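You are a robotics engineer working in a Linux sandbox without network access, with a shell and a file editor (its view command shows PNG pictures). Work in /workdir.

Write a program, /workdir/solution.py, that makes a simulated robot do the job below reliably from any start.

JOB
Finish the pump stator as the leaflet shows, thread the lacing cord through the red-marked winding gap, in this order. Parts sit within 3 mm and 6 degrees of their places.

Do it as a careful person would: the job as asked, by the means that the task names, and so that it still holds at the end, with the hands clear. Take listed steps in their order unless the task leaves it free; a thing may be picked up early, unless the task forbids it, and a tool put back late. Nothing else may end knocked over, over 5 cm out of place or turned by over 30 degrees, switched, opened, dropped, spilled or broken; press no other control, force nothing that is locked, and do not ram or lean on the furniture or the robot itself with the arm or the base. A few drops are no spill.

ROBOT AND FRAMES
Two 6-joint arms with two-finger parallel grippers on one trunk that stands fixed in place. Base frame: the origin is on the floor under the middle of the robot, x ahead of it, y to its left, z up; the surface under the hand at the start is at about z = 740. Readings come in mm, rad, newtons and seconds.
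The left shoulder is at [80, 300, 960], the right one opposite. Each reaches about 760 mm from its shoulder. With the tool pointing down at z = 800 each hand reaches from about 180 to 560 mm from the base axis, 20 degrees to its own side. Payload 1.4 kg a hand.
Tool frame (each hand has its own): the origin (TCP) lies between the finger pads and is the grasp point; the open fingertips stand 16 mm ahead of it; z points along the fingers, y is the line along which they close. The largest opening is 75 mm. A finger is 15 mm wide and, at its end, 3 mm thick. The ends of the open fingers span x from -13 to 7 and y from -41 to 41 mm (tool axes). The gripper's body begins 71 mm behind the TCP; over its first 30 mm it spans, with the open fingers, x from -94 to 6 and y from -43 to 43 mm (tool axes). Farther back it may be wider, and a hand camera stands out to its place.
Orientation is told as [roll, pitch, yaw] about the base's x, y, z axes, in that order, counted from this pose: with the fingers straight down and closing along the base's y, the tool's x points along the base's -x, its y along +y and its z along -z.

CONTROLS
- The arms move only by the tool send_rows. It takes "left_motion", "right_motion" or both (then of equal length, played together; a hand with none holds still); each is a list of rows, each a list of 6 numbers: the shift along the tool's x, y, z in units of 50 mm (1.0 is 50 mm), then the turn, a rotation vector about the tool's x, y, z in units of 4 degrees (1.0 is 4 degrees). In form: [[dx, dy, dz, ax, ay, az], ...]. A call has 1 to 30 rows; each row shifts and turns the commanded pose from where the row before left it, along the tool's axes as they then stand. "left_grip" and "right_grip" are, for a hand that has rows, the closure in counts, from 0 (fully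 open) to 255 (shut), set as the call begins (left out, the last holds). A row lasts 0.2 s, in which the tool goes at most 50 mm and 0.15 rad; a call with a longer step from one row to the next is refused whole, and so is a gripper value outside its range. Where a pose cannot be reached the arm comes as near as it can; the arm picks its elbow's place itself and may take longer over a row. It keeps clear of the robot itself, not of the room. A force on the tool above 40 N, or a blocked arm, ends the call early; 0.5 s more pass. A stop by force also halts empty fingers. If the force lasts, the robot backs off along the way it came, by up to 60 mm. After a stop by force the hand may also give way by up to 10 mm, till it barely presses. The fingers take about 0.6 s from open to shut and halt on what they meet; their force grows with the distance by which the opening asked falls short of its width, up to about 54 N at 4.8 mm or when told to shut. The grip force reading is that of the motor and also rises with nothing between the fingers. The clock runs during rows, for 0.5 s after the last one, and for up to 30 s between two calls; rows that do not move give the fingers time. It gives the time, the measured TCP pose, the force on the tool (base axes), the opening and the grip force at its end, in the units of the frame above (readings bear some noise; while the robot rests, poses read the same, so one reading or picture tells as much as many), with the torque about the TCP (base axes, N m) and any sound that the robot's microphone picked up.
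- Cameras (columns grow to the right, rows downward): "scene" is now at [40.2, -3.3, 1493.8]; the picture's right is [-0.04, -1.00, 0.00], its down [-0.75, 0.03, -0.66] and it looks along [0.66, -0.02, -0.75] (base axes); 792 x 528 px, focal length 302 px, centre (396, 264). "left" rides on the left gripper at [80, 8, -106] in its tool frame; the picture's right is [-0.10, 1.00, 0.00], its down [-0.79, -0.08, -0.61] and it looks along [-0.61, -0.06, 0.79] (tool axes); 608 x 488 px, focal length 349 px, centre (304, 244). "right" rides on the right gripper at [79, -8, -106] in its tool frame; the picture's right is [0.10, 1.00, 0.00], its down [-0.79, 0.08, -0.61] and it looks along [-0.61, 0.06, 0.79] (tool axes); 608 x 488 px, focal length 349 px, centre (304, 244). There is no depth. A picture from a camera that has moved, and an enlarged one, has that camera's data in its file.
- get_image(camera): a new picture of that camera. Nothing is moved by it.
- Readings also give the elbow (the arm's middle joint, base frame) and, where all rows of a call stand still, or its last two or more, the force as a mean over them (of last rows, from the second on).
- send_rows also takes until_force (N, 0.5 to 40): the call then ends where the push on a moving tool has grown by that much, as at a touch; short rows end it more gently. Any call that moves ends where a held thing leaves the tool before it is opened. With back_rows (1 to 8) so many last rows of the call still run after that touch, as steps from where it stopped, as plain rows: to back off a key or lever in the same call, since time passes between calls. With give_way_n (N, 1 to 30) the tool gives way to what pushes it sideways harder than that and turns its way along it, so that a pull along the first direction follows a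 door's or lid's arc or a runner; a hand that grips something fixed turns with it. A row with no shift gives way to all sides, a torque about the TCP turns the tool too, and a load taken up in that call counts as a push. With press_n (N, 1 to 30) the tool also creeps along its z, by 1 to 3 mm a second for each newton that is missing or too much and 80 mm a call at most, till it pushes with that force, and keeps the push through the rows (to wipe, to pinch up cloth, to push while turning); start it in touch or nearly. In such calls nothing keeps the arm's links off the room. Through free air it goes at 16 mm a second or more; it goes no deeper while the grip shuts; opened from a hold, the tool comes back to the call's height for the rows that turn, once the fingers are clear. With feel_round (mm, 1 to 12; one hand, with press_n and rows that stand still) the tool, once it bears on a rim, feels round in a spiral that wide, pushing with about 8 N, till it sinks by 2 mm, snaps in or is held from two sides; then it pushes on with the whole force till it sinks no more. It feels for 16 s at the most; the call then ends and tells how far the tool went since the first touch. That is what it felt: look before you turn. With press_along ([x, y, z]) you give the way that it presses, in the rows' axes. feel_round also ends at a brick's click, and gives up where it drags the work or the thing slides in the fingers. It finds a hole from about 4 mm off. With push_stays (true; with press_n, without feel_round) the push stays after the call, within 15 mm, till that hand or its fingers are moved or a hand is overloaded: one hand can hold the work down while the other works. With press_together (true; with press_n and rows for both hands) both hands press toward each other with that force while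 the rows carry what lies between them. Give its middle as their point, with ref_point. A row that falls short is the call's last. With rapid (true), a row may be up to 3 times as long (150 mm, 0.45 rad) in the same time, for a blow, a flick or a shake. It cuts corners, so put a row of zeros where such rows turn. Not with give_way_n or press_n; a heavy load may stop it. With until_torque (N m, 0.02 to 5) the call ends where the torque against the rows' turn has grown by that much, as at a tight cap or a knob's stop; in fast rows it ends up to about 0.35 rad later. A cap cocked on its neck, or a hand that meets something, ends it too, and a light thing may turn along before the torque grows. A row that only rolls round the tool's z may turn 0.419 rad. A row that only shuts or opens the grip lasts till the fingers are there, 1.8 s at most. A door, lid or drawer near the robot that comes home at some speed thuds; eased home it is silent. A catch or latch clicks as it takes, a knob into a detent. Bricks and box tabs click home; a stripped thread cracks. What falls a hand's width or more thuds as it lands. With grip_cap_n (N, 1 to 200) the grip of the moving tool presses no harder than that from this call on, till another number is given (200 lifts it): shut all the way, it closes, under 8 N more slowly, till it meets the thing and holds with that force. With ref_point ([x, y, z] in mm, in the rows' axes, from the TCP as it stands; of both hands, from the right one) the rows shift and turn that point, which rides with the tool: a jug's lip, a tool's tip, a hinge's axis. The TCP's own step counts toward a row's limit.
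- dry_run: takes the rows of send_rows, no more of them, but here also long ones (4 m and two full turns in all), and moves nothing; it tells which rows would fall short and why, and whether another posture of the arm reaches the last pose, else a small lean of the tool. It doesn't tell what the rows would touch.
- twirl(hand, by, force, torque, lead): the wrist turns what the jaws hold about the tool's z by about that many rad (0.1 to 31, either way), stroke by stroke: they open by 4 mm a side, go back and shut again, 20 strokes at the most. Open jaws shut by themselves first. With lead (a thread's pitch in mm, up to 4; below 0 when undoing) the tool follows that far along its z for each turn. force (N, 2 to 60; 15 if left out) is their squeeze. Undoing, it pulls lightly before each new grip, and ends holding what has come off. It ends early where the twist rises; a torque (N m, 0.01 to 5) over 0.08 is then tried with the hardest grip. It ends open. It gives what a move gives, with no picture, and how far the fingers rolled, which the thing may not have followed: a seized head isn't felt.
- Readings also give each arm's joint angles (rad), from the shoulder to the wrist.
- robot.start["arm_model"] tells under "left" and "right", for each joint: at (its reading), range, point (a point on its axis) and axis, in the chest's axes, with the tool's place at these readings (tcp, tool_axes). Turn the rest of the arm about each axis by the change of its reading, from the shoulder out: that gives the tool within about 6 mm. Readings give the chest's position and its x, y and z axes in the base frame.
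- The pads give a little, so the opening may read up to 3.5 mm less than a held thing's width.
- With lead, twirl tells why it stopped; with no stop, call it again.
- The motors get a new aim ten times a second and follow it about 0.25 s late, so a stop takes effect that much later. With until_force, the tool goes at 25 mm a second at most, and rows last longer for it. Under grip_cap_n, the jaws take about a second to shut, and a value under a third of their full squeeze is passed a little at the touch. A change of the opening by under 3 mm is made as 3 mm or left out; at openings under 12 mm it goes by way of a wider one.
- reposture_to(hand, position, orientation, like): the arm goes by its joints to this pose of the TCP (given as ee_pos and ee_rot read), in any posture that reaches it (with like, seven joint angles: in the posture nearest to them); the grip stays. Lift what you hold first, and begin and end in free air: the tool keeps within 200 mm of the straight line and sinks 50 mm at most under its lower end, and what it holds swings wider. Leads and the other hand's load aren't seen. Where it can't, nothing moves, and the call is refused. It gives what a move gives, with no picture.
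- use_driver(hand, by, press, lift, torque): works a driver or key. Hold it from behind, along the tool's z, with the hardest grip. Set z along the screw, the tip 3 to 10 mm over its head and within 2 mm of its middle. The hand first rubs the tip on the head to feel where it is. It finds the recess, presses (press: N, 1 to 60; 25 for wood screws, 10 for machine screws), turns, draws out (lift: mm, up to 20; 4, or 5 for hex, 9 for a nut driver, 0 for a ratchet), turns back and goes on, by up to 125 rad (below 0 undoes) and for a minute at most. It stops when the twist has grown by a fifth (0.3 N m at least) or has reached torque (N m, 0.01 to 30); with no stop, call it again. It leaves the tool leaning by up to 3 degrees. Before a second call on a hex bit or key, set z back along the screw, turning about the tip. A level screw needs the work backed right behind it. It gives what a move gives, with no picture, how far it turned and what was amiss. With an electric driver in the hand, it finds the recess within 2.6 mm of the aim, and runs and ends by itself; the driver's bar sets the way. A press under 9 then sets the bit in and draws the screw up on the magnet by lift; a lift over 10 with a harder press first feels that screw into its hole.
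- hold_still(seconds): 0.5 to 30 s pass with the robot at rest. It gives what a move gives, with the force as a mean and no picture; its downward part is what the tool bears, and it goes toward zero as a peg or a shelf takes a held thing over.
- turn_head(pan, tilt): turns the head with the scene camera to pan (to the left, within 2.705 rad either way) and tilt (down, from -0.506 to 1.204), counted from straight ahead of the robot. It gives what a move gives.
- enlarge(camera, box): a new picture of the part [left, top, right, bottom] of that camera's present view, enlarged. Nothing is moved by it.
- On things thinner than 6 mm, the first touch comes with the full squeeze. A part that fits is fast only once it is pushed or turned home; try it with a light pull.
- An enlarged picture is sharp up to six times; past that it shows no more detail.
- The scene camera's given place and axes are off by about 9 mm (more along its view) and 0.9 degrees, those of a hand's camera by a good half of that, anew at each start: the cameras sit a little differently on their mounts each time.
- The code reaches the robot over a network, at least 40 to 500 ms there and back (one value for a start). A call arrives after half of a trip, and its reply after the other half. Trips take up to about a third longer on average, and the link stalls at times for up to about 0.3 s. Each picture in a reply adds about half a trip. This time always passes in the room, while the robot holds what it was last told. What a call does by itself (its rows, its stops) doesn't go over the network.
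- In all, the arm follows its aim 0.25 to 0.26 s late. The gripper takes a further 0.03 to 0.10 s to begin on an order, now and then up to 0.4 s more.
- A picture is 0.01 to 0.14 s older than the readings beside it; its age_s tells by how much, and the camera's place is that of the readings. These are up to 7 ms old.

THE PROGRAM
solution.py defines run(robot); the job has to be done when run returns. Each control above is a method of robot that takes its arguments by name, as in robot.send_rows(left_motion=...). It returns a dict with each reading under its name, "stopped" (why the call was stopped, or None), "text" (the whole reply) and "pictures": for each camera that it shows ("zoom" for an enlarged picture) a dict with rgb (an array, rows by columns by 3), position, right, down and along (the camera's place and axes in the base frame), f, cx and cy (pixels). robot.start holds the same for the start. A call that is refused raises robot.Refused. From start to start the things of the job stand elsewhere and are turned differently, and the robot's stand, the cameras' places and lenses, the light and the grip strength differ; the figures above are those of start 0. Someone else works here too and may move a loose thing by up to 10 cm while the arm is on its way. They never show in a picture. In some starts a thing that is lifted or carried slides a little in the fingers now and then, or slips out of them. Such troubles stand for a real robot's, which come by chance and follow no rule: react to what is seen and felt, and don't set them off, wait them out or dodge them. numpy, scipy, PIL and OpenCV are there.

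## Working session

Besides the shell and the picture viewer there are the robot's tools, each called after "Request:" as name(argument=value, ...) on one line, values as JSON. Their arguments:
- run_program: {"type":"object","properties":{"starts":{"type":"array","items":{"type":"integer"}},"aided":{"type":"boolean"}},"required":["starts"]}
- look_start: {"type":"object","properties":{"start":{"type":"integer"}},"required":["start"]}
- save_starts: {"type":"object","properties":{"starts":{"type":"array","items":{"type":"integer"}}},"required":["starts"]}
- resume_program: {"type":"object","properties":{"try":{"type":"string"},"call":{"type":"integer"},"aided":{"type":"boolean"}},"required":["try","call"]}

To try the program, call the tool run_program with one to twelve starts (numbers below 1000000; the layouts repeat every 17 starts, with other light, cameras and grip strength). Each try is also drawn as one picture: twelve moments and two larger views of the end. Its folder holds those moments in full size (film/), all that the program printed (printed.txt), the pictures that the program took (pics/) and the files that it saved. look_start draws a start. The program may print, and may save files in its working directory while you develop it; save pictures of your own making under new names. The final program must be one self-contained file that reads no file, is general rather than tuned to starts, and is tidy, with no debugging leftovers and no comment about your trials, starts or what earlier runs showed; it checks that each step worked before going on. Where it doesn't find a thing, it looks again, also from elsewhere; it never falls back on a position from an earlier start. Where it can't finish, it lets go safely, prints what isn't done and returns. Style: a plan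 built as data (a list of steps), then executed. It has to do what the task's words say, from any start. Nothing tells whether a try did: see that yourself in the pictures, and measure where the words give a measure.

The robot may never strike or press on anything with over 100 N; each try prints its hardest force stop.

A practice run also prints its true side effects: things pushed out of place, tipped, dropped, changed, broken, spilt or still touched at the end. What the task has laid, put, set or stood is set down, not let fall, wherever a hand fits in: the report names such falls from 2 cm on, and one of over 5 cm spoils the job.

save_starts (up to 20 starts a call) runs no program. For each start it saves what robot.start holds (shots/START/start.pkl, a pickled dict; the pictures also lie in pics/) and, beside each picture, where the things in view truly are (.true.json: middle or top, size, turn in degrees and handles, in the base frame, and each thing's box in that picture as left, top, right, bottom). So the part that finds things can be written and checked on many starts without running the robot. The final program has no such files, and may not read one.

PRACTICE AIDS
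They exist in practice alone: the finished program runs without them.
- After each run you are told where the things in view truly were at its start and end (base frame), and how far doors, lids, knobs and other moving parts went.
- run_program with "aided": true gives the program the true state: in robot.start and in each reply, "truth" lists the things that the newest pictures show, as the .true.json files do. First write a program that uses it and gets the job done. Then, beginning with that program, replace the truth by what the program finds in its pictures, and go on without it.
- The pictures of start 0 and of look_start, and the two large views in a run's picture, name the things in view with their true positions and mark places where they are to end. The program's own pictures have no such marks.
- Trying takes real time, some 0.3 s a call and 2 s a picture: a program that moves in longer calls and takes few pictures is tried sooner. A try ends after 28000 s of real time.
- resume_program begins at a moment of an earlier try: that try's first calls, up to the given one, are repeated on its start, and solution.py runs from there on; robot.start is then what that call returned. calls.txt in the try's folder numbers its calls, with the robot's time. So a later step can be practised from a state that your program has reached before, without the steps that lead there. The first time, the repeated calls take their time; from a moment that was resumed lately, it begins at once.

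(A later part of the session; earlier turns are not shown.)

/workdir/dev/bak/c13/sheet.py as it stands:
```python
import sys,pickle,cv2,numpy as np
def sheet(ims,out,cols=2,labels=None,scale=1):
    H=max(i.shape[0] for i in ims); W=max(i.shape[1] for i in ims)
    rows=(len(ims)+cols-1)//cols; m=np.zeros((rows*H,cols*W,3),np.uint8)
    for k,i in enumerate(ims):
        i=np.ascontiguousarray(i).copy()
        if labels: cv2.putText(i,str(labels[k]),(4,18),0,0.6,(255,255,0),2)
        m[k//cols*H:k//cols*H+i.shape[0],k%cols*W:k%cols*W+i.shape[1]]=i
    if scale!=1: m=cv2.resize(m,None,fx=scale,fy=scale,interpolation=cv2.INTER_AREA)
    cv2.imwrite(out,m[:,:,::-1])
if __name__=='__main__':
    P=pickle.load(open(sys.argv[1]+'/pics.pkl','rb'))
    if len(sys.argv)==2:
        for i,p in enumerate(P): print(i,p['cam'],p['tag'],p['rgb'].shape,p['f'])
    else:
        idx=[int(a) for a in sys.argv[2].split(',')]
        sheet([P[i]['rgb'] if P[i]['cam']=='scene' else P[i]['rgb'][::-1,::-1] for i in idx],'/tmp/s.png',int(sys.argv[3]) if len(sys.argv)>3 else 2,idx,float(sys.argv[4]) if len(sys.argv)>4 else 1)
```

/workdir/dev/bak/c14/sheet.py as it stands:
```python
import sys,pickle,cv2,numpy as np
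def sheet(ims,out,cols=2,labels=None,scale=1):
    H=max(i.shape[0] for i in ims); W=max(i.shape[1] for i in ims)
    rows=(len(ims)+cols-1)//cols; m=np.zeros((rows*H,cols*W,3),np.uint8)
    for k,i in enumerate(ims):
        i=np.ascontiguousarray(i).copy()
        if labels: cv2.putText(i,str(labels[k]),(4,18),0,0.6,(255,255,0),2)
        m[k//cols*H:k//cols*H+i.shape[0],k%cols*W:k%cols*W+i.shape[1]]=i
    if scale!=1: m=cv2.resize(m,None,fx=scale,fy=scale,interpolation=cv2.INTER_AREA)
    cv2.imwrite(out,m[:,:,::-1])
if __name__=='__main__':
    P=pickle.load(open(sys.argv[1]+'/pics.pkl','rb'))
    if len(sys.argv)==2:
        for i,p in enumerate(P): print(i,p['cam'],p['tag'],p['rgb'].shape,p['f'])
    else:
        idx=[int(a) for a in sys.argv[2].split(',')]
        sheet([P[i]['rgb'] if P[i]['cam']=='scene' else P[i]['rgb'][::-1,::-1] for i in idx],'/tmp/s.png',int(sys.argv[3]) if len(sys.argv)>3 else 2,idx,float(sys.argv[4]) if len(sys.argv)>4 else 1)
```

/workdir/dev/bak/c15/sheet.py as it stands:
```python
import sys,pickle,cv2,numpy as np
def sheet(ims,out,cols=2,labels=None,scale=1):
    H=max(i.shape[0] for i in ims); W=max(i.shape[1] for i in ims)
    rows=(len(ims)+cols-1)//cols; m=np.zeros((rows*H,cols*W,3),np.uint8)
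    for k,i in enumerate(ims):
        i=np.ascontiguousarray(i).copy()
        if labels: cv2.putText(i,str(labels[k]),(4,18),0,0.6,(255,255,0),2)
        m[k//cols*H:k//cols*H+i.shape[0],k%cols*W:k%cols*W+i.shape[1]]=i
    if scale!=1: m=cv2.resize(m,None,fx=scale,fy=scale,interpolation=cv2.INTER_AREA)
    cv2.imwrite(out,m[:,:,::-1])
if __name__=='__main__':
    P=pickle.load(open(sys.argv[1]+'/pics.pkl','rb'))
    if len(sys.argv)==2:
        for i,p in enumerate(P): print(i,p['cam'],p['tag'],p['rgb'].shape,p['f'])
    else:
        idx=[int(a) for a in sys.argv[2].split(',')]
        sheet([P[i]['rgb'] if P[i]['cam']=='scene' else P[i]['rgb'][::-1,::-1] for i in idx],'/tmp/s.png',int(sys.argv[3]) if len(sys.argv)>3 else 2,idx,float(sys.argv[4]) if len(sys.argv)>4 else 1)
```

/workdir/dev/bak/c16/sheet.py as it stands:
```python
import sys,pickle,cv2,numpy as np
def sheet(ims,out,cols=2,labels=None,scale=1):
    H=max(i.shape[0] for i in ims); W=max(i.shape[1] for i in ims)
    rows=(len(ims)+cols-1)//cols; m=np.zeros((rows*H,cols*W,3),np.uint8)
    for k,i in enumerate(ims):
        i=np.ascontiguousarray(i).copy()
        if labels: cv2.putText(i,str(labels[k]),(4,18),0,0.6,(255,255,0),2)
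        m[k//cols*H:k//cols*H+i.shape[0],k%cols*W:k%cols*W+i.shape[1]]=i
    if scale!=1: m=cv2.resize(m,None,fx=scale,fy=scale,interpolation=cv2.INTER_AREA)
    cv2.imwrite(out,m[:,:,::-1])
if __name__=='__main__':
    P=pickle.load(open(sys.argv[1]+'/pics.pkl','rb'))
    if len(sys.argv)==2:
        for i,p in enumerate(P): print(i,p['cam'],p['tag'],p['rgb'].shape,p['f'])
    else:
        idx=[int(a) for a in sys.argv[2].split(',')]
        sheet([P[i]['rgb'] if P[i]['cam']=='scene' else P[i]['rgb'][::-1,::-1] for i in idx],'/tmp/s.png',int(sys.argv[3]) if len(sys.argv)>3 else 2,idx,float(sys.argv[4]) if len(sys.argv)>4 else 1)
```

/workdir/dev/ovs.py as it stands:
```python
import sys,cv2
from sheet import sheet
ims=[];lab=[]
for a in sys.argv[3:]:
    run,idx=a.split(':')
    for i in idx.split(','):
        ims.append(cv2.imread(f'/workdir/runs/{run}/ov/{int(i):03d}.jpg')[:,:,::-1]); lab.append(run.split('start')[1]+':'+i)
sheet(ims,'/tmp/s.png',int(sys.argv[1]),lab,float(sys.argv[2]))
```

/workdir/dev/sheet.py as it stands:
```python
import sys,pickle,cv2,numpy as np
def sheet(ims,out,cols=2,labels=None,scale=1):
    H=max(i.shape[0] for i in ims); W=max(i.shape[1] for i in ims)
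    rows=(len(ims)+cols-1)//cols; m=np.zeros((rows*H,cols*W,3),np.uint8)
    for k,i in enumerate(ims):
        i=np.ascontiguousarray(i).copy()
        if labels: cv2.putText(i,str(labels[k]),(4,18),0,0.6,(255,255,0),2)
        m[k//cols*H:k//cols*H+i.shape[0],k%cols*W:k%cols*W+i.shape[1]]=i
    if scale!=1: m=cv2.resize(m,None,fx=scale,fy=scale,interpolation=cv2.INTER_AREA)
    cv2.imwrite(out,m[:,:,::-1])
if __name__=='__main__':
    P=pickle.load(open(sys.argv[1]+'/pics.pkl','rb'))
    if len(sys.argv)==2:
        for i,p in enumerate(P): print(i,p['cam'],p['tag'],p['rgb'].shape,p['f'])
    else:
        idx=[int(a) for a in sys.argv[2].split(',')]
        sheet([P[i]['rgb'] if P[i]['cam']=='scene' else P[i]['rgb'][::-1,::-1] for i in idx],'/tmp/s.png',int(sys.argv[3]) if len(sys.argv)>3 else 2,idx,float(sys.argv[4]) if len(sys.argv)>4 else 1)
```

```bash
cd /workdir/dev; cat work.py; cat eyes.py
```

```text
from hands import *

# ---------------------------------------------------------------- putting parts in


class Fitter(Hands):
    def post(self, arm, tools, points, part, stay=True):
        """Send the other hand's camera to where it sees these points from the side while the arm's tool takes these poses."""
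        watcher = arm.partner
        own = unit(points.mean(0) - (tools[0] @ arm.mount)[:3, 3])
        near = watcher.joints + self.chance.normal(0, 0.5 * (not stay), 6)

        def cost(sights, postures):
            return np.abs(postures - near).max(1) + 10 * np.maximum(np.abs(sights @ own) - 0.5, 0)

        others = [arm.joints_for(tool) for tool in tools] + [arm.joints]
        try:
            self.travel(watcher, self.vantage(watcher, points, part, cost, (15, 60), (220, 320), others, stay), insist=False)
        except Unreachable:
            self.park(watcher)
        else:
            if not watcher.trimmed:
                self.sight_stator(self.photo(watcher, Z * 25, 200), 12)

    def watch(self, arm, point, span, part):
        """A picture of a part from an arm's camera that the stator has set right, or None."""
        local = apply(inv(arm.camera), point)
        if not (arm.trimmed and local[2] < 510 and (np.abs(local[:2]) < local[2] * arm.lens[1] / arm.lens[0] / 2).all()):
            return None
        view = self.photo(arm, point, span)
        self.sight_stator(view)
        return self.screen(view, part)

    def measure(self, arm, seat, span=125):
        """Set the held part's pose right by pictures of it with the stator."""
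        part = arm.held
        part.T = arm.tool @ arm.in_hand
        point = (part.centre + seat.over(seat.T, seat.STROKE)[:3, 3]) / 2
        own = self.photo(arm, point, span)
        placed = self.sight_stator(own, 4 if arm.trimmed else 16)
        part.T = arm.tool @ arm.in_hand
        lever, snug = leverage(HERE, part.T[:3, 3]), self.slack(arm, self.SNUG)
        placed = self.DRIFT * (2 if arm.trimmed else 12) if placed is None else 4 * lever @ placed @ lever.T + self.DRIFT / 4
        view = seat.watched and self.watch(arm.partner, point, span, part)
        held = self.fit_held(arm, own, not view or locate(part, [view], part.T, placed + 4 * snug).share < 0.7).covariance
        if view:
            self.compare(arm, view, placed, 4 * (snug if held is None else held), seat.offset(part.T)[0] > seat.STROKE + 8)

    def compare(self, arm, view, placed, held, in_the_open):
        """Correct the hand's place and the part's place in it, with these covariances, by the other hand's picture."""
        part = arm.held
        fit, slack = locate(part, [view], part.T, placed + held, 3), self.slack(arm, self.SLID)
        if fit.share < 0.75 and in_the_open:
            other = locate(part, [view], part.T, placed + slack, 12)
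            log("  wide", fit.share, fit.merit, "->", other.share, other.merit, twist_to(part.T, other.T))
            if other.share > 0.8 and other.merit > fit.merit + 0.2:
                fit, held = other, slack
        miss = twist_to(part.T, fit.T)
        log("watched", fit.share, fit.count, miss, view=view, items=[(part, fit.T)])
        if fit.share > 0.6 and fit.count >= 20:
            arm.trim(nudged(part.T, placed @ np.linalg.solve(placed + held, miss)) @ inv(part.T))
            arm.in_hand, part.T = inv(arm.tool) @ fit.T, fit.T
            if held is slack and (np.array(apart(arm.expected, arm.in_hand)) > (3, 5)).any():
                log("SLID by watcher")
                arm.keep(part, Hold(inv(arm.in_hand), arm.hold.width))

    def enter(self, arm, seat, chain):
        """Line the held part up with the seat's mouth and lead it in; True if the pictures show it inside."""
        def lead(lift):
            self.lead(arm, arm.in_hand, seat.over(chain.way, lift), -seat.out, 3, seat.FORCE)

        self.measure(arm, seat)
        lead(seat.STROKE + 4)
        for _ in range(6):
            self.measure(arm, seat)
            lift, miss = seat.offset(arm.held.T)
            log("AT", lift - seat.STROKE, miss)
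            if np.linalg.norm(miss) < seat.PLAY:
                break
            arm.glide(shift(-0.8 * miss) @ seat.over(arm.aim, max(seat.STROKE + 5 - lift, 0)))
        checkpoint(self, "mouth")
        depth, arm.expected = min(seat.ENTRY, seat.STROKE - chain.lift), arm.in_hand
        lead(seat.STROKE - depth)
        self.measure(arm, seat)
        lift, miss = seat.offset(arm.held.T)
        log("ENTRY", lift < seat.STROKE - depth / 2 and np.linalg.norm(miss) < seat.ASTRAY, lift - seat.STROKE, miss)
        if lift > seat.STROKE - depth / 2 or np.linalg.norm(miss) > seat.ASTRAY:
            return False
        self.lead(arm, arm.in_hand, seat.over(chain.way, chain.lift), -seat.out, 7, seat.FORCE + 2.5, 0.2)
        checkpoint(self, "release")
        self.measure(arm, seat)
        seat.released = max(seat.offset(arm.held.T)[0], 0)
        log("RELEASE", seat.released < min(seat.STROKE - 0.7 * depth, seat.DROP + 4), seat.offset(arm.held.T))
        return seat.released < min(seat.STROKE - 0.7 * depth, seat.DROP + 4)

    def insert(self, chain, seat):
        """Put the held part into its seat and let go; False if it has slid so that it needs another hold."""
        arm, hold = chain.links[0]
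        part = arm.held
        tools = [seat.over(chain.way, lift) @ hold.T for lift in (seat.STROKE, chain.lift, seat.STROKE + self.APPROACH)]
        self.travel(arm, arm.joints_for(tools[-1]))
        points = np.vstack([apply(seat.over(chain.way, seat.STROKE + 4), part.spine(0, part.LENGTH * 0.6)),
                            apply(seat.T, part.spine(*part.SHOWN))])
        checkpoint(self, "approach")
        for attempt in range(6):
            seat.watched = attempt >= seat.ALONE or self.inspect(arm).ends < 0.7
            if seat.watched:
                self.post(arm, tools, points, part, attempt % 2 == 0)
            self.measure(arm, seat, 200)
            if arm.hold is not hold:
                return False
            self.lead(arm, arm.in_hand, seat.over(chain.way, seat.STROKE + self.HOVER), -seat.out, 14, 8)
            seat.part, seat.arm, part.seated = part, arm, True
            if self.enter(arm, seat, chain):
                arm.let_go(5)
                arm.glide(seat.over(arm.aim, seat.RETREAT), 6)
                return True
            part.seated, seat.released = False, np.inf
            arm.glide(seat.over(arm.aim, seat.STROKE + 25 - min(seat.offset(part.T)[0], seat.STROKE - seat.ENTRY)), 5)
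            arm.keep(part, arm.hold)
        raise Trouble(f"the {part.NAME} would not go in")

    def look_across(self, arm, seat):
        """Take a camera to where it sees a seat across the bore."""
        way = apply(turn(Z, self.chance.uniform(-25, 25)), unit(seat.T[:3, 3] * (1, 1, 0)))
        points = apply(seat.T, seat.part.spine(*seat.part.SHOWN))
        with contextlib.suppress(Unreachable):
            self.travel(arm, self.vantage(arm, points, seat.part, lambda sights, _: -sights @ way, (25, 50), (170, 260),
                                          [arm.partner.joints]), insist=False)
            self.sight_stator(self.photo(arm, Z * 25, 200), 12)

    def examine(self, seat, lookers):
        """Find how the part has come to rest in its seat; where it doesn't show, these arms look from elsewhere in turn."""
        part = seat.part
        point = apply(seat.T, Z * np.mean(part.SHOWN))
        for looker in (None, *lookers):
            if looker:
                self.look_across(looker, seat)
            views = [self.watch(arm, point, 130, part) for arm in self.arms if looker or seat.watched or arm is seat.arm]
            T = seat.find([view for view in views if view])
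            for view in filter(None, views):
                log("examine", view.arm.name, view=view, items=[(part, seat.T if T is None else T)])
            log_truth(part.NAME)
            if T is not None:
                part.T, part.seated, part.lost = T, True, False
                return
        part.seated = False
        raise Lost(part)

    def touching(self, arm, tool, way, part, T):
        """Where the shut fingers, coming along this way toward a tool pose, first touch a part that stands at T."""
        balls, tool = arm.gripper.balls(0), shift(-way * 20) @ tool
        for _ in range(12):
            gap = min((part.distance(apply(inv(T) @ tool, balls[:, :3])) - balls[:, 3]).min(),
                      arm.gripper.distance(apply(inv(tool) @ T, part.spots), 0).min())
            if gap < 0.2:
                break
            tool = shift(way * gap) @ tool
        return tool

    def fingering(self, part, way, points, goal):
        """An arm and the two ends of a stroke of its shut fingers that pushes the part to the goal, near one of the points."""
        tools = []
        for heading, tilt, roll in itertools.product(range(0, 360, 15), range(0, 80, 8), range(-90, 91, 30)):
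            axes = tool_axes(heading, tilt) @ turn(Z, roll)
            corners = apply(axes, Gripper.SHUT_TIP)
            leading = corners @ (way - Z / 2)
            tools += [shift(point - corners[leading > leading.max() - 2].mean(0)) @ axes for point in points]
        tools, options = np.array(tools), []
        for arm in self.arms:
            spares = np.min([arm.spare(shift(by) @ tools) for by in (Z * 35 - way * 5, way * 10)], 0)
            for k in self.chance.permutation(np.flatnonzero(spares > 6))[:200]:
                if self.room_at(arm, tools[k], 0, part) > 0.5:
                    first = shift(-way * 5) @ self.touching(arm, tools[k], way, part, part.T)
                    last = self.touching(arm, tools[k], way, part, goal)
                    gap = min(self.room_at(arm, T, 0, part) for T in (shift(Z * 35) @ first, first, last))
                    spare = min(spares[k], arm.spare(last))
                    if gap > 0.5 and spare > 4:
                        cost = scarce(gap, 5, 16) + scarce(spare, 45, 60) + apart(first, tools[k])[0] / 2 + 3 * first[2, 2]
                        options.append((cost, len(options), arm, first, last))
        if not options:
            raise Trouble(f"no finger reaches the {part.NAME}")
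        log("fingering", len(options), min(options)[0], min(options)[2].name, min(options)[3][:3, 1:].T, twist_to(*min(options)[3:]))
        return min(options)[2:]

    def nudge(self, seat, way, points, goal):
        """Push a seated part along this way, near one of these points, with the shut fingertips till it would stand at the goal."""
        part = seat.part
        arm, first, last = self.fingering(part, way, points, goal)
        above = shift(Z * 35) @ first
        self.travel(arm, arm.joints_for(above), 0)
        self.post(arm, [first, last, above], self.exposed(part), part)
        for height in (35, 12, 0):
            self.settle(arm, shift(Z * height) @ first, 2.5 if height else 1.5)
            self.sight_stator(self.photo(arm, part.centre, 160), 12)
        self.lead(arm, HERE, last, way, 3, 8)
        log("nudged", twist_to(last, arm.tool), view=self.photo(arm.partner, part.centre, 100))
        arm.glide(shift(-way * 6) @ arm.aim, 3)
        arm.glide(shift(Z * 40) @ arm.aim, 6)

    def plan_for(self, seat):
        """The chain for the part in the hand, or for the handiest one; a hemmed-in part is first brought into the open."""
        holder = self.holder
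        parts = [part for part in self.parts if isinstance(part, seat.kind) and (not part.seated or holder and holder.held is part)]
        for moves in range(5):
            if all(part.lost for part in parts):
                self.find(parts[0])
            known = [part for part in parts if not part.lost]
            chain = self.chain(seat, known, holder)
            part = chain.part if chain else known[0]
            lying = not (holder or part.racked or moves == 4)
            if lying and isinstance(part, Bodkin) and (not chain or part.misses > 1):
                self.hoist(part)
            elif lying and chain and len(chain.links) > 1 and self.way_out(part) is not None:
                self.carry_out(chain, self.way_out(part))
            else:
                break
        if not chain:
            raise Trouble("no grip takes it there")
        return chain

    def place(self, seat):
        for _ in range(12):
            chain = self.plan_for(seat)
            if not chain.links[0][0].held:
                self.pick(chain)
            elif len(chain.links) > 1:
                self.hand_over(chain)
            elif self.insert(chain, seat):
                return
        raise Trouble("it keeps sliding in the fingers")

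    def fit(self, seat):
        """Put a part into its seat and see that it sits right; one that was lost there is looked for there once more."""
        if seat.part and seat.part.lost and not self.holder:
            with contextlib.suppress(Lost):
                self.examine(seat, (seat.arm, seat.arm.partner))
        for _ in range(6):
            if self.holder or not (seat.part and seat.part.seated):
                self.place(seat)
                checkpoint(self, "placed")
            self.examine(seat, (seat.arm.partner, seat.arm) * 2)
            push = seat.remedy(seat.part)
            if not push:
                return
            self.nudge(seat, *push)
        raise Trouble("it won't sit right")
from bench import *

# ---------------------------------------------------------------- looking


class Eyes(Bench):
    AREA = np.array([(-85, -60, BENCH), (275, 500, 50)])

    def photo(self, arm, point, span):
        """A picture that covers span mm round the point, from an arm's camera or (None) the head's."""
        T, (f, size) = (arm.camera, arm.lens) if arm else (self.head, self.head_lens)
        local = apply(inv(T), point)
        half = size / 2 / np.clip(size[1] * local[2] / (span * f), 1, 6)
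        middle = np.clip(size / 2 + f * local[:2] / max(local[2], 1), half, size - half)
        box = [float(value) for value in (*(middle - half), *(middle + half))]
        view = View(self.robot.enlarge(camera=arm.name if arm else "scene", box=box)["pictures"]["zoom"], T)
        view.arm = arm
        return view

    def screen(self, view, target):
        """Tell the view what may stand in front of the target."""
        view.screens = [self.solid_for(view.arm, view.T, target)]
        return view

    def solid_for(self, watcher, camera, target, other=None):
        """What may hide the target from an arm's camera, with the other arm as it stands or in the posture given."""
        def solid(points):
            inside = np.zeros(len(points), bool)
            if target is not self.stator:
                near = (np.abs(points) < 96).all(1)
                inside[near] = self.stator.solid(points[near]) | (self.stator.lead_distance(points[near]) < 0.7)
            boxes = [(part.T, part.middle, part.half + 1.5) for part in self.parts if part is not target and not part.lost]
            for T, middle, half in boxes + [(HERE, *box) for box in self.boxes]:
                if np.linalg.norm(apply(T, middle) - points[0]) < 200:
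                    inside |= (np.abs(apply(inv(T), points) - middle) < half).all(1)
            for arm in self.arms:
                if arm is watcher:
                    local = apply(arm.mount @ inv(camera), points)
                    near = (np.abs(local - (-40, 0, -35)) < (55, 65, 56)).all(1)
                    inside[near] |= arm.gripper.distance(local[near], arm.opening) < 0.8
                else:
                    inside |= arm.distance(points, arm.joints if other is None else other, arm.opening) < 2.5
            return inside
        return solid

    def sight_stator(self, view, tries=1):
        """Set a hand camera's picture right by the stator in it, and learn from that. Gives the fit's covariance."""
        arm = view.arm
        doubt = np.diag(spread(1.5, 0.3) ** 2)
        if not arm.trimmed:
            doubt = 3 * doubt + 2 * self.calibration.doubt(arm, np.zeros(3))
        fit = locate(self.stator, [self.screen(view, self.stator)], HERE, doubt, tries)
        if fit.share < 0.42:
            other = locate(self.stator, [view], HERE, doubt + np.diag(spread(5, 0.6) ** 2), 12)
            log("  stator wide", fit.share, fit.count, "->", other.share, other.count, twist_to(HERE, other.T))
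            fit = other if other.share > 0.52 and other.count > 80 else fit
        log("stator", arm.name, fit.share, fit.count, twist_to(HERE, fit.T), view=view, items=[(self.stator, fit.T)])
        if fit.count < 20 or fit.share < np.interp(fit.count, (20, 60, 120), (0.8, 0.5, 0.4)):
            return None
        seen = inv(view.T) @ fit.T
        if not arm.trimmed and fit.count > 60:
            self.calibration.learn(arm, seen, fit.covariance)
        arm.trim(inv(arm.camera @ seen))
        view.T = arm.camera
        return fit.covariance

    def vantages(self, arm, point, elevations, distances, count=8000):
        """Camera poses and their joint angles, drawn at random, that show the point clear of the arm's own fingers."""
        def draw(*spans):
            return self.chance.uniform(*np.transpose(spans), (count, len(spans)))

        looks = Rotation.from_euler("ZYZ", draw((-180, 180), np.add(elevations, 90), (-180, 180)), degrees=True)
        cameras = np.tile(HERE, (count, 1, 1))
        cameras[:, :3, :3] = (looks * Rotation.from_euler("XY", draw((-22, -17), (-22, 22)), degrees=True)).as_matrix()
        cameras[:, :3, 3] = point - looks.apply(Z) * draw(distances)
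        cameras = cameras[arm.spare(cameras @ inv(arm.mount)) > 12]
        return cameras, arm.joints_for(cameras @ inv(arm.mount))

    def shown(self, arm, camera, points, target, other=None):
        """The share of the points that this arm's camera would see from there."""
        local = apply(inv(camera), points)
        framed = (np.abs(local[:, :2]) < local[:, 2:] * arm.lens[1] / arm.lens[0] / 2.2).all(1)
        return (framed & ~hidden(points, camera[:3, 3], self.solid_for(arm, camera, target, other))).mean()

    @staticmethod
    def nearness(arm):
        return lambda sights, postures: np.abs(postures - arm.joints).max(1)

    def vantage(self, arm, points, target, cost, elevations, distances, others=(), stay=False):
        """A cheap posture that shows the points and keeps clear of the other arm in these postures, from farther off if need be."""
        cameras, postures = self.vantages(arm, points.mean(0), elevations, distances)
        if stay and np.linalg.norm(points.mean(0) - arm.camera[:3, 3]) < distances[1] + 30:
            cameras, postures = np.r_[[arm.camera], cameras], np.r_[[arm.told + arm.offsets], postures]
        options = []
        for k in np.argsort(cost(unit(points.mean(0) - cameras[:, :3, 3]), postures))[:1500]:
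            if all(self.elbow_room(arm, postures[k], other) > 35 for other in others) and self.clearance(arm, postures[k], 25) > 18:
                options.append((self.shown(arm, cameras[k], points, target, *others[:1]) - len(options) / 200, k))
                if options[-1][0] > 0.85 or len(options) > 40:
                    break
        if not options and distances[1] < 350:
            return self.vantage(arm, points, target, cost, elevations, (distances[1], distances[1] + 150), others, stay)
        if not options:
            log("no vantage", arm.name)
            raise Unreachable(f"the {arm.name} camera has no place to look from")
        log("vantage", arm.name, max(options)[0], len(options), cameras[max(options)[1]][:3, 3] - points.mean(0))
        return postures[max(options)[1]]

    def find_mount(self, arm):
        """Find where the camera sits on its hand from the open fingers in its picture."""
        R = arm.mount[:3, :3]
        doubt = np.diag(spread(1, 0.5) ** 2)
        doubt[:3, :3] = R @ np.diag([5.0, 5.0, 9.0]) ** 2 @ R.T
        view = self.photo(arm, apply(arm.tool, (0, 0, -5)), 125)
        view.T = arm.mount
        fit = locate(Fingers(arm.opening), [view], HERE, doubt, 24, 5)
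        log("mount", arm.name, fit.share, twist_to(HERE, fit.T), view=view, items=[(Fingers(arm.opening), fit.T)])
        if fit.share > 0.75:
            self.calibration.set_mount(arm, inv(fit.T) @ arm.mount, fit.covariance)
        return fit.share > 0.75

    def find_stator(self):
        """Find the copper ring in the head's picture, then the whole stator in an enlarged one."""
        picture = self.robot.get_image(camera="scene")["pictures"]["scene"]
        view = View(picture)
        self.head, self.head_lens = view.told, (view.f, view.size)
        grid = np.stack(np.meshgrid(np.arange(300, 800, 4.0), np.arange(-450, 450, 4.0), 740 - BENCH + 25), -1)[:, :, 0]
        radius = 4 * np.hypot(*np.meshgrid(np.arange(-25, 26), np.arange(-25, 26)))
        ring, beside = np.abs(radius - 60) < 9, (radius < 35) | (np.abs(radius - 89) < 9)
        copper = sample(view.shades, view.project(grid)[0]) @ np.float32(COPPER)
        score = cv2.filter2D(copper, -1, ring / ring.sum() - beside / beside.sum())
        peaks = np.argwhere(score == cv2.dilate(score, np.ones((25, 25), np.uint8)))
        for peak in sorted(map(tuple, peaks), key=lambda peak: -score[peak])[:2]:
            view = self.photo(None, grid[peak], 240)
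            for yaw in (0, 0, 7, -7, 15, -15):
                guess = shift(grid[peak] - Z * 25) @ turn(Z, yaw)
                fit = locate(self.stator, [view], guess, np.r_[9, 9, 9, np.radians([1, 1, 2])], 20)
                log("scene", fit.share, fit.count, fit.T[:3, 3], view=view, items=[(self.stator, fit.T)])
                if fit.share > 0.55:
                    self.head = inv(fit.T) @ view.told
                    middle = view.at_height(view.project(fit.T[:3, 3])[0], 740 - BENCH)
                    self.calibration.move_base(inv(shift(middle) @ turn(Z, np.degrees(rotvec(fit.T[:3, :3])[2]) / 2)))
                    return True
        return False

    def calibrate(self, arm, sightings=4):
        """Look at the stator from several unlike postures to learn the arm's errors."""
        options = [joints for joints in self.vantages(arm, Z * 15, (38, 65), (210, 300))[1]
                   if arm.linkage.tool(joints)[2, 3] > 135][:60]
        visited, good = [], 0
        for _ in range(sightings + 4):
            usable = [joints for joints in options if self.clearance(arm, joints) > 25]
            if visited:
                joints = max(usable, key=lambda joints: min(np.linalg.norm(joints - old) for old in visited))
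            else:
                joints = min(usable, key=lambda joints: np.abs(joints[4:]).sum())
            visited.append(joints)
            self.travel(arm, joints, 0)
            good += self.sight_stator(self.photo(arm, Z * 15, 190 if good else 260), 30 if good < 3 else 10) is not None
            if good == sightings:
                return
        raise Trouble(f"the {arm.name} camera could not find the stator")

    def search(self, kind, view, poses, floor, keep):
        """Rated fits of this kind of part, posed like one of these but anywhere on the bench; nothing shows under floor."""
        shape, slopes, guesses = kind(HERE), slopes_of(view, kind.CUE), []
        view.screens = [lambda points: points[:, 2] < floor]
        for T, column in itertools.product(poses, np.linspace(0.1, 0.9, 5)):
            centre = apply(T, shape.middle)
            middle = view.at_height(view.size * (column, 0.5), centre[2])
            here = shift(middle - centre) @ T
            edges = moved(here, shape.edges(apply(inv(here), view.T[:3, 3])))
            edges = edges[(edges[:, 2] > floor - 0.5) & (edges[:, 9:] == kind.CUE).all(1)]
            guesses += [(score, middle + way, shift(way) @ here) for score, way in scan(view, slopes, edges, middle, 4)
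                        if score > 0.2 and (np.abs(middle + way - self.AREA[0]) < self.AREA[1]).all()]
        centres = np.reshape([centre for _, centre, _ in guesses], (-1, 3))
        behind = hidden(centres, view.T[:3, 3], lambda points: (np.hypot(points[:, 0], points[:, 1]) < 80) & (points[:, 2] < 35))
        rated = []
        for score, centre, T in sorted(itertools.compress(guesses, ~behind), key=lambda guess: -guess[0]):
            if len(rated) < keep and sum(np.linalg.norm(apply(fit.T, shape.middle) - centre) < 15 for _, fit in rated) < 4:
                fit = refine(shape, [view], T, np.r_[6, 6, 1.2, np.radians([1.5, 1.5, 5])], (5, 4, 3, 2))
                rated.append((score * fit.share, fit))
        return sorted(rated, key=lambda sighting: -sighting[0])

    def overviews(self, *rounds):
        """Pictures of places on the bench; each round of places is shown by the head's camera and then by the hands'."""
        for places in rounds:
            points = [np.r_[place, BENCH + 15] for place in places]
            for arm in self.arms:
                if not arm.held:
                    self.park(arm)
            yield from (self.photo(None, point, 240) for point in points)
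            for point in points:
                arm = self.nearest(point)
                with contextlib.suppress(Unreachable):
                    self.travel(arm, self.vantage(arm, point[None], None, self.nearness(arm), (55, 85), (280, 360)))
                    yield self.photo(arm, point, 240)

    def survey(self, wanted):
        """Find the parts that stand in their racks; wanted tells how many there are of each kind."""
        sightings, self.parts = {kind: [] for kind in wanted}, []
        places = [(x, y) for x in (-60, -230, 60) for y in (235, -230, -430, 430, 0)]
        for number, view in enumerate(self.overviews(places)):
            found, strictness = [], 1 if number < len(places) else 0.7
            for kind, count in wanted.items():
                sightings[kind] += self.search(kind, view, [shift(0, 0, BENCH + kind.FOOT)], BENCH + kind.RACK, 24)
                log(kind.NAME, [(round(m, 2), fit.T[:3, 3].round()) for m, fit in sorted(sightings[kind], key=lambda s: -s[0])][:8])
                count += len(found)
                for merit, fit in sorted(sightings[kind], key=lambda sighting: -sighting[0]):
                    place = fit.T[:2, 3]
                    free = all(np.hypot(*(place - part.T[:2, 3])) > 20 for part in found)
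                    if free and len(found) < count and merit > kind.SURE * strictness:
                        found.append(kind(fit.T, racked=True))
            if len(found) == sum(wanted.values()):
                break
        else:
            raise Trouble("not all parts are to be seen")
        self.parts = found
        self.racks = {family: [(np.r_[part.T[:2, 3], BENCH + part.RACK / 2], np.array([25, 28, part.RACK / 2]))
                               for part in found if isinstance(part, family)] for family in (Wedge, Separator, Sleeve)}
        first = max((middle * (1, 1, 0) for middle, _ in self.racks[Separator]), key=lambda place: place[1])
        self.racks[Separator] += [(first + middle + Z * BENCH, np.array(half)) for middle, half in Separator.RACK_END]

    def sightings(self, part):
        """Poses in which a part may be lying, each with the camera that saw it, searching outward from where it was."""
        place = part.centre[:2]
        grid = sorted(itertools.product((-240, -90, 60), range(-400, 401, 200)), key=lambda each: np.linalg.norm(each - place))
        poses = [shift(Z * (BENCH + 6)) @ turn(Z, yaw) @ part.lying(roll) for yaw in range(0, 180, 6) for roll in part.ROLLS]
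        tried = [other.centre for other in self.standing([part])]
        for view in self.overviews([place], grid[:6], grid[6:]):
            fits = self.search(type(part), view, poses, BENCH, 16)
            log("lying", part.NAME, [(round(m, 2), round(f.merit, 2), apply(f.T, part.middle).round(), f.T[:3, 2].round(2)) for m, f in fits[:4]],
                view=view, items=[(part, fit.T) for _, fit in fits[:1]])
            for rating, fit in fits:
                centre = apply(fit.T, part.middle)
                tethered = np.linalg.norm(centre - Stator.KNOT) < part.CORD + part.LENGTH
                if rating > 0.2 and tethered and all(np.linalg.norm(centre - other) > 22 for other in tried):
                    tried.append(centre)
                    yield fit.T, view.T
```

```bash
cd /workdir; ls runs | tail -14; grep -v -E "^\S*\s+(lead|settle)|  lead|  settle" runs/058_start305/log.txt | cut -c1-210 | sed -n '/===== 17/,$p' | head -120
```

```text
055_start67
056_start67
057_start135
057_start152
057_start16
057_start33
057_start67
057_start84
058_start101
058_start152
058_start169
058_start305
058_start50
058_start84
   89 c32 t90 ===== 17 finding the bodkin cpu 24 MB 147 
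   89 c32 t90 CHECKPOINT 32 step 17 
   92 c33 t90 lying lacing bodkin [((0.43), (0.63), ([ -55., -151.,  -89.]), ([ 0.01, -1.  ,  0.  ])), ((0.31), (0.47), ([ -54., -151.,  -89.]), ([-0.01, -1.  , -0.  ])), ((0.26), (0.63), ([ -55., -151.,  -89.]
   92 c33 t90 vantage left 1.00 1 [-30.32   5.42 212.94] 
   93 c33 t90 route [0, 26, 1] 4.51 14 25 
  100 c35 t101 rests 0.77 109 [-3.77 -6.57  2.26  0.01 -0.04 -0.01] [ov13]
  118 c35 t101 study [(0, (0.69), (0.79), ([ -55.5, -154.9,  -92.6]), ([-0.06, -1.  ,  0.05])), (0, (0.57), (0.7), ([ -57.1, -153.9,  -86.8]), ([-1.  ,  0.  ,  0.02])), (0, (0.69), (0.79), ([ -55.5, -154.9,  -9
  119 c35 t101 vantage left 0.81 41 [-161.37    3.95  120.2 ] 
  120 c35 t101 route [0, 1] 1.87 14 25 
  129 c37 t114 rests 0.76 172 [ 1.76  2.26  2.34 -0.15 -0.18  0.43] [ov15]
  135 c37 t114 study [((0.99), (0.75), (0.92), ([ -55.5, -154.9,  -92.9]), ([0.06, 1.  , 0.  ])), ((0.99), (0.72), (0.86), ([ -55.5, -154.9,  -92.9]), ([-0.06, -1.  ,  0.  ])), ((0.87), (0.56), (0.55), ([ -56.4
  135 c37 t114 TRUTH lacing bodkin [ -52. -151.  -93.] t90 y-90 
  135 c37 t114 ===== 18 bodkin in the marked gap cpu 39 MB 161 
  135 c37 t114 CHECKPOINT 37 step 18 
  277 c37 t114 vantage right 0.21 41 [-14.96 -12.67 194.81] 
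  282 c37 t114 route [0, 26, 36, 1] 6.45 14 25 
  299 c39 t153 route [0, 1] 3.28 14 25 
  302 c41 t158 rests 0.82 148 [ 1.28  3.8   1.66 -0.05  0.02  0.41] [ov17]
  303 c41 t158 cord [ov18]
  303 c41 t158 tow 24 31 right [-0.11  0.08 -0.99] [-0.58 -0.81  0.  ] [-100.57 -189.78  -93.5 ] 
  303 c41 t158 route [0, 1] 1.71 14 25 
  315 c54 t180 astride [ov19]
  319 c56 t183 pinched 0.00 [ov20]
  324 c58 t186 towed 0.00 [ov21]
  334 c60 t193 towed 0.00 [ov22]
  340 c62 t196 towed 0.00 [ov23]
  344 c64 t199 towed 0.00 [ov24]
  349 c66 t202 towed 0.00 [ov25]
  354 c68 t205 towed 0.00 [ov26]
  359 c70 t208 towed 0.00 [ov27]
  363 c72 t212 route [0, 1] 5.01 14 25 
  368 c74 t219 lying lacing bodkin [((0.34), (0.54), ([-154., -165.,  -89.]), ([-0.92, -0.4 ,  0.  ])), ((0.3), (0.61), ([-154., -166.,  -89.]), ([-0.92, -0.39, -0.  ])), ((0.19), (0.5), ([-154., -166.,  -89.])
  368 c74 t219 vantage right 1.00 1 [  8.87 -24.84 199.69] 
  369 c74 t219 route [0, 1] 3.41 14 25 
  373 c76 t224 rests 0.54 77 [-0.83 -0.17 -0.35 -0.03 -0.02  0.17] [ov29]
  380 c76 t224 study [(0, (0.71), (0.79), ([-154.8, -166.9,  -93.3]), ([1.  , 0.03, 0.02])), (0, (0.4), (0.48), ([-154.3, -166.6,  -89.2]), ([-0.  , -1.  , -0.01])), (0, (0.82), (0.93), ([-154.8, -166.9,  -93.3
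  380 c76 t224 vantage right 1.00 1 [-52.54 138.03 116.13] 
  380 c76 t224 route [0, 1] 1.84 14 25 
  387 c78 t234 rests 0.75 138 [-0.6  -0.97  0.74 -0.39  0.08  0.76] [ov31]
  389 c78 t234 study [((1.12), (0.75), (0.9), ([-154.2, -166.7,  -93.1]), ([-1.  , -0.02,  0.  ])), ((1.0), (0.67), (0.8), ([-154.2, -166.7,  -93.1]), ([1.  , 0.02, 0.  ])), ((0.7), (0.55), (0.6), ([-154.4, -16
  389 c78 t234 TRUTH lacing bodkin [-153. -166.  -94.] t180 y-157 
  418 c78 t234 chain 21.42 [('right', 105)] 21.00 
  419 c78 t234 vantage right 1.00 1 [ 48.25 -59.57 160.13] 
  421 c78 t234 route [0, 1] 2.43 14 25 
  434 c81 t258 look right lacing bodkin 0.71 107 [ 1.78 -0.96 -1.67  0.48 -0.04 -0.17] [0.39 0.62 1.52] [ov33]
  434 c81 t258 vantage right 1.00 1 [ 36.53 -63.04 177.1 ] 
  434 c81 t258 route [0, 1] 0.62 14 25 
  437 c83 t261 look right lacing bodkin 0.86 103 [ 0.54  0.91 -3.32  0.68 -0.38 -0.12] [0.43 0.84 2.25] [ov34]
  438 c83 t261 route [0, 1] 1.36 3.08 25 
  442 c85 t267 look right lacing bodkin 0.91 109 [ 1.   -1.21 -0.26 -1.71  0.22  0.23] [1.06 0.48 0.72] [ov35]
  445 c88 t270 look right lacing bodkin 0.79 95 [ 0.79 -1.19 -0.24  0.52  1.04  0.22] [1.07 0.49 0.64] [ov36]
  448 c92 t276 closing False [-0.96  1.23 -1.64 -0.08 -0.07 -0.1 ] 
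  450 c93 t278 closed 3.40 [-1.64 -1.56 -1.22 -0.05 -0.11 -0.11] [-0.23  0.26  1.91] 
  455 c95 t281   wide 0.78 0.38 -> 0.85 0.40 28 [-1.54  0.11 -0.56  0.21  1.21 -0.16] 
  455 c95 t281 held lacing bodkin 0.78 0.38 25 [-1.02 -0.16 -0.46 -0.05  0.63 -0.13] [ov37]
  463 c95 t281 chain 7.50 [('right', 204)] 21.00 
  463 c95 t281 route [0, 1] 1.32 14 25 
  474 c96 t290 CHECKPOINT 96 approach 
  475 c96 t290 vantage left 0.99 3 [-130.79  176.39  211.86] 
  475 c96 t290 route [0, 1] 1.14 14 25 
  485 c98 t294 stator left 0.74 504 [-5.13 -4.27 -1.01 -0.18  0.72 -0.38] [ov38]
  490 c99 t294 stator right 0.84 38 [-0.28 -1.22 -1.71 -0.    0.15 -0.04] [ov39]
  493 c100 t294 stator left 0.71 402 [-0.22  0.12  0.24  0.06 -0.04 -0.  ] [ov40]
  493 c100 t294 held lacing bodkin 0.79 0.22 26 [-0.51 -0.16 -0.24  0.06  0.21 -0.26] [ov41]
  494 c100 t294 watched 0.85 81 [-0.77 -1.09  1.05  0.16 -0.33 -0.25] [ov42]
  508 c106 t304 stator right 0.72 43 [-0.38 -0.66  0.83 -0.   -0.    0.  ] [ov43]
  511 c107 t304 stator left 0.71 149 [-0.26  0.12  0.24  0.02 -0.02  0.08] [ov44]
  511 c107 t304 held lacing bodkin 0.88 0.40 29 [-0.6  -0.07 -0.39  0.13  0.07 -0.23] [ov45]
  511 c107 t304 watched 0.91 86 [-1.12 -1.25  0.86 -0.16 -0.15 -0.19] [ov46]
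  521 c111 t309 stator right 0.68 39 [-0.43  0.    0.06  0.01  0.01  0.  ] [ov47]
  523 c112 t309 stator left 0.71 149 [-0.24 -0.01 -0.01  0.05 -0.02  0.05] [ov48]
  524 c112 t309 held lacing bodkin 0.85 0.38 28 [-0.55 -0.04 -0.38  0.14  0.05 -0.22] [ov49]
  524 c112 t309 watched 0.91 86 [-1.24 -1.4   0.9  -0.26 -0.17 -0.15] [ov50]
  524 c112 t309 AT 4.36 [ 0.49 -0.49 -0.16] 
  524 c112 t309 CHECKPOINT 112 mouth 
  537 c117 t316 stator right 0.71 40 [-0.58  0.03  0.29 -0.01  0.    0.  ] [ov51]
  539 c118 t316 stator left 0.71 152 [-0.21  0.17  0.22  0.03 -0.04  0.08] [ov52]
  540 c118 t316 held lacing bodkin 0.83 0.47 29 [-0.04  0.1  -0.17  0.09 -0.21  0.01] [ov53]
  540 c118 t316 watched 0.85 62 [-0.14 -0.05 -0.09 -0.05  0.02  0.02] [ov54]
  540 c118 t316 ENTRY True -8.10 [ 0.32 -0.32  0.14] 
  556 c124 t325 CHECKPOINT 124 release 
  557 c125 t325 stator right 0.83 76 [-0.06  0.17  0.62  0.01 -0.06  0.17] [ov55]
  559 c126 t325 stator left 0.69 172 [-0.2   0.27  0.23 -0.12  0.07 -0.13] [ov56]
  560 c126 t325   wide 0.86 0.28 -> 0.75 0.36 21 [-1.13  0.04 -0.9  -0.03  0.69  0.1 ] 
  560 c126 t325 held lacing bodkin 0.86 0.28 24 [-0.34  0.04 -0.22  0.01  0.11  0.03] [ov57]
  560 c126 t325 watched 0.70 26 [-0.77 -0.75 -0.27 -0.68  0.56  0.03] [ov58]
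  560 c126 t325 RELEASE True ((20.75926150953301), ([-0.25,  0.25,  0.55])) 
  567 c128 t330 CHECKPOINT 128 placed 
  568 c129 t330 stator left 0.74 342 [ 0.62 -0.49 -0.63  0.07  0.02 -0.07] [ov59]
  569 c130 t330 stator right 0.83 101 [-0.15 -0.25  0.46 -0.07 -0.    0.01] [ov60]
  585 c130 t330 SEATED 0.63 113 [ 4.7  -0.64 21.51 -0.14 -0.27 -0.04] 
  585 c130 t330 examine left [ov61]
  585 c130 t330 examine right [ov62]
  585 c130 t330 TRUTH lbo a-135.0 r65.1 z1 t180 y-135 
  585 c130 t330 ===== 19 drawing the bodkin out of the gap cpu 148 MB 161 
  585 c130 t330 CHECKPOINT 130 step 19 
  586 c130 t330 bore 32 [(22.0), (26.999999999999996)] 10.67 
  586 c130 t330 vantage left 1.00 1 [-172.62  205.84  172.47] 
  586 c130 t330 route [0, 1] 0.84 14 25 
  616 c132 t348 stator left 0.74 417 [-1.28  1.62 -0.89 -0.22  0.35  0.29] [ov63]
  625 c138 t357 pinch [ov64]
  626 c139 t359 cord 2.90 
  632 c148 t368 pushed [ov65]
  635 c151 t372 route [0, 1] 1.58 14 25 
  637 c152 t377 route [0, 30, 1] 2.56 9.70 25 
  641 c154 t381 stator right 0.57 224 [ 0.84 -1.74  0.22  0.11  0.01  0.12] [ov66]
  643 c155 t381 stator right 0.61 235 [ 0.    0.    0.03 -0.01 -0.01  0.01] [ov67]
  649 c155 t381 SEATED 0.15 11 [-12.84  -7.92   7.66  -2.62  21.49  -0.5 ] 
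  649 c155 t381 examine right [ov68]
  649 c155 t381 TRUTH lacing bodkin [ -34. -110.  -94.] t180 y167 
  649 c155 t381 vantage left 1.00 1 [ 98.1  166.49 139.25] 
  650 c155 t381 route [0, 1] 2.87 14 25 
  657 c157 t393 stator left 0.66 443 [-0.81 -2.16  1.1  -0.09  0.27 -0.22] [ov69]
  659 c158 t393 stator left 0.65 393 [-0.06 -0.17 -0.09  0.    0.03  0.07] [ov70]
  660 c159 t393 stator right 0.62 239 [-0.01  0.   -0.02  0.   -0.01 -0.  ] [ov71]
  677 c159 t393 SEATED 0.26 39 [-15.05   5.82   2.36   0.4   21.46   0.09] 
  677 c159 t393 examine left [ov72]
  677 c159 t393 examine right [ov73]
  677 c159 t393 TRUTH lacing bodkin [ -34. -110.  -94.] t180 y167 
  678 c159 t393 vantage left 1.00 1 [-76.73 196.61 129.59] 
```

```bash
cd /workdir; sed -n '/c132 t348/,/c152 t377/p' runs/058_start305/log.txt | cut -c1-200; cd dev; ./py ovs.py 3 0.8 058_start305:61,62,64,65,68,72; ls ../runs/058_start305/film | head -20; sed -n 138,154p ../runs/058_start305/calls.txt | cut -c1-200
```

```text
  616 c132 t348 stator left 0.74 417 [-1.28  1.62 -0.89 -0.22  0.35  0.29] [ov63]
  621 c133 t352   settle [-0.39 -1.17  1.97] [ 1.43  1.19 -0.23] 
  621 c133 t352   lead 9.90 [ 0.39 -0.39  1.97] lag [-0.39 -1.17  1.97] [ 1.43  1.19 -0.23] 
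  622 c134 t353   lead 7.88 [ 0.67 -0.67 -0.57] lag [ 0.82 -0.99  0.62] [-1.22 -1.06 -1.  ] 
  623 c135 t354   lead 3.34 [ 0.39 -0.39 -4.23] lag [-0.15 -2.2  -3.39] [-2.51 -2.6   0.65] 
  623 c136 t356   lead 1.49 [ 0.06 -0.06 -0.53] lag [ 0.21 -1.64 -2.23] [-2.17 -1.28  1.03] 
  624 c137 t357   lead 0.49 [-0.03  0.03  0.26] lag [ 0.51 -1.24 -1.75] [-1.85 -1.68  0.61] 
  625 c138 t357 pinch [ov64]
  626 c139 t359 cord 2.90 
  626 c139 t359   lead 29.97 [ 0.75 -0.75 -0.01] lag [ 0.92 -1.74 -1.87] [-0.39 -0.33  0.41] 
  626 c140 t360   lead 25.17 [ 0.72 -0.28 -0.93] lag [ 0.69 -2.1  -2.97] [-2.82 -2.14  0.67] 
  627 c141 t361   lead 21.91 [ 0.04  0.25 -0.61] lag [ 0.79 -1.18 -2.79] [-2.54 -2.34  0.75] 
  628 c142 t362   lead 17.24 [ 0.03  0.21 -0.51] lag [ 0.35 -1.57 -3.12] [-2.71 -2.66  0.4 ] 
  628 c143 t363   lead 13.48 [ 0.   -0.26  0.53] lag [ 0.47 -1.79 -2.26] [-2.03 -1.64  0.26] 
  629 c144 t365   lead 8.85 [ 0.16 -0.01 -0.32] lag [ 0.24 -2.06 -3.04] [-2.08 -1.79  0.53] 
  630 c145 t366   lead 4.80 [ 0.13  0.05 -0.37] lag [ 0.23 -2.04 -3.23] [-2.58 -3.28  0.27] 
  630 c146 t367   lead 2.16 [ 0.23 -0.13 -0.22] lag [ 0.29 -2.3  -3.3 ] [-2.56 -2.54  0.58] 
  631 c147 t368   lead 0.50 [ 0.05 -0.32  0.58] lag [ 0.55 -2.23 -2.44] [-2.05 -1.69  0.64] 
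  632 c148 t368 pushed [ov65]
  635 c151 t372 route [0, 1] 1.58 14 25 
  637 c152 t377 route [0, 30, 1] 2.56 9.70 25 
00_0s.png
01_20s.png
02_53s.png
03_85s.png
04_151s.png
05_196s.png
06_257s.png
07_324s.png
08_415s.png
09_563s.png
10_716s.png
11_847s.png
138 356.9 s enlarge
139 358.6 s send_rows
140 359.8 s send_rows
141 361.0 s send_rows
142 362.1 s send_rows
143 363.4 s send_rows
144 364.6 s send_rows
145 365.7 s send_rows
146 366.9 s send_rows
147 368.1 s send_rows
148 368.2 s enlarge
149 369.9 s send_rows
150 370.9 s send_rows
151 372.4 s send_rows
152 377.1 s send_rows
153 380.9 s send_rows
154 380.9 s enlarge
```

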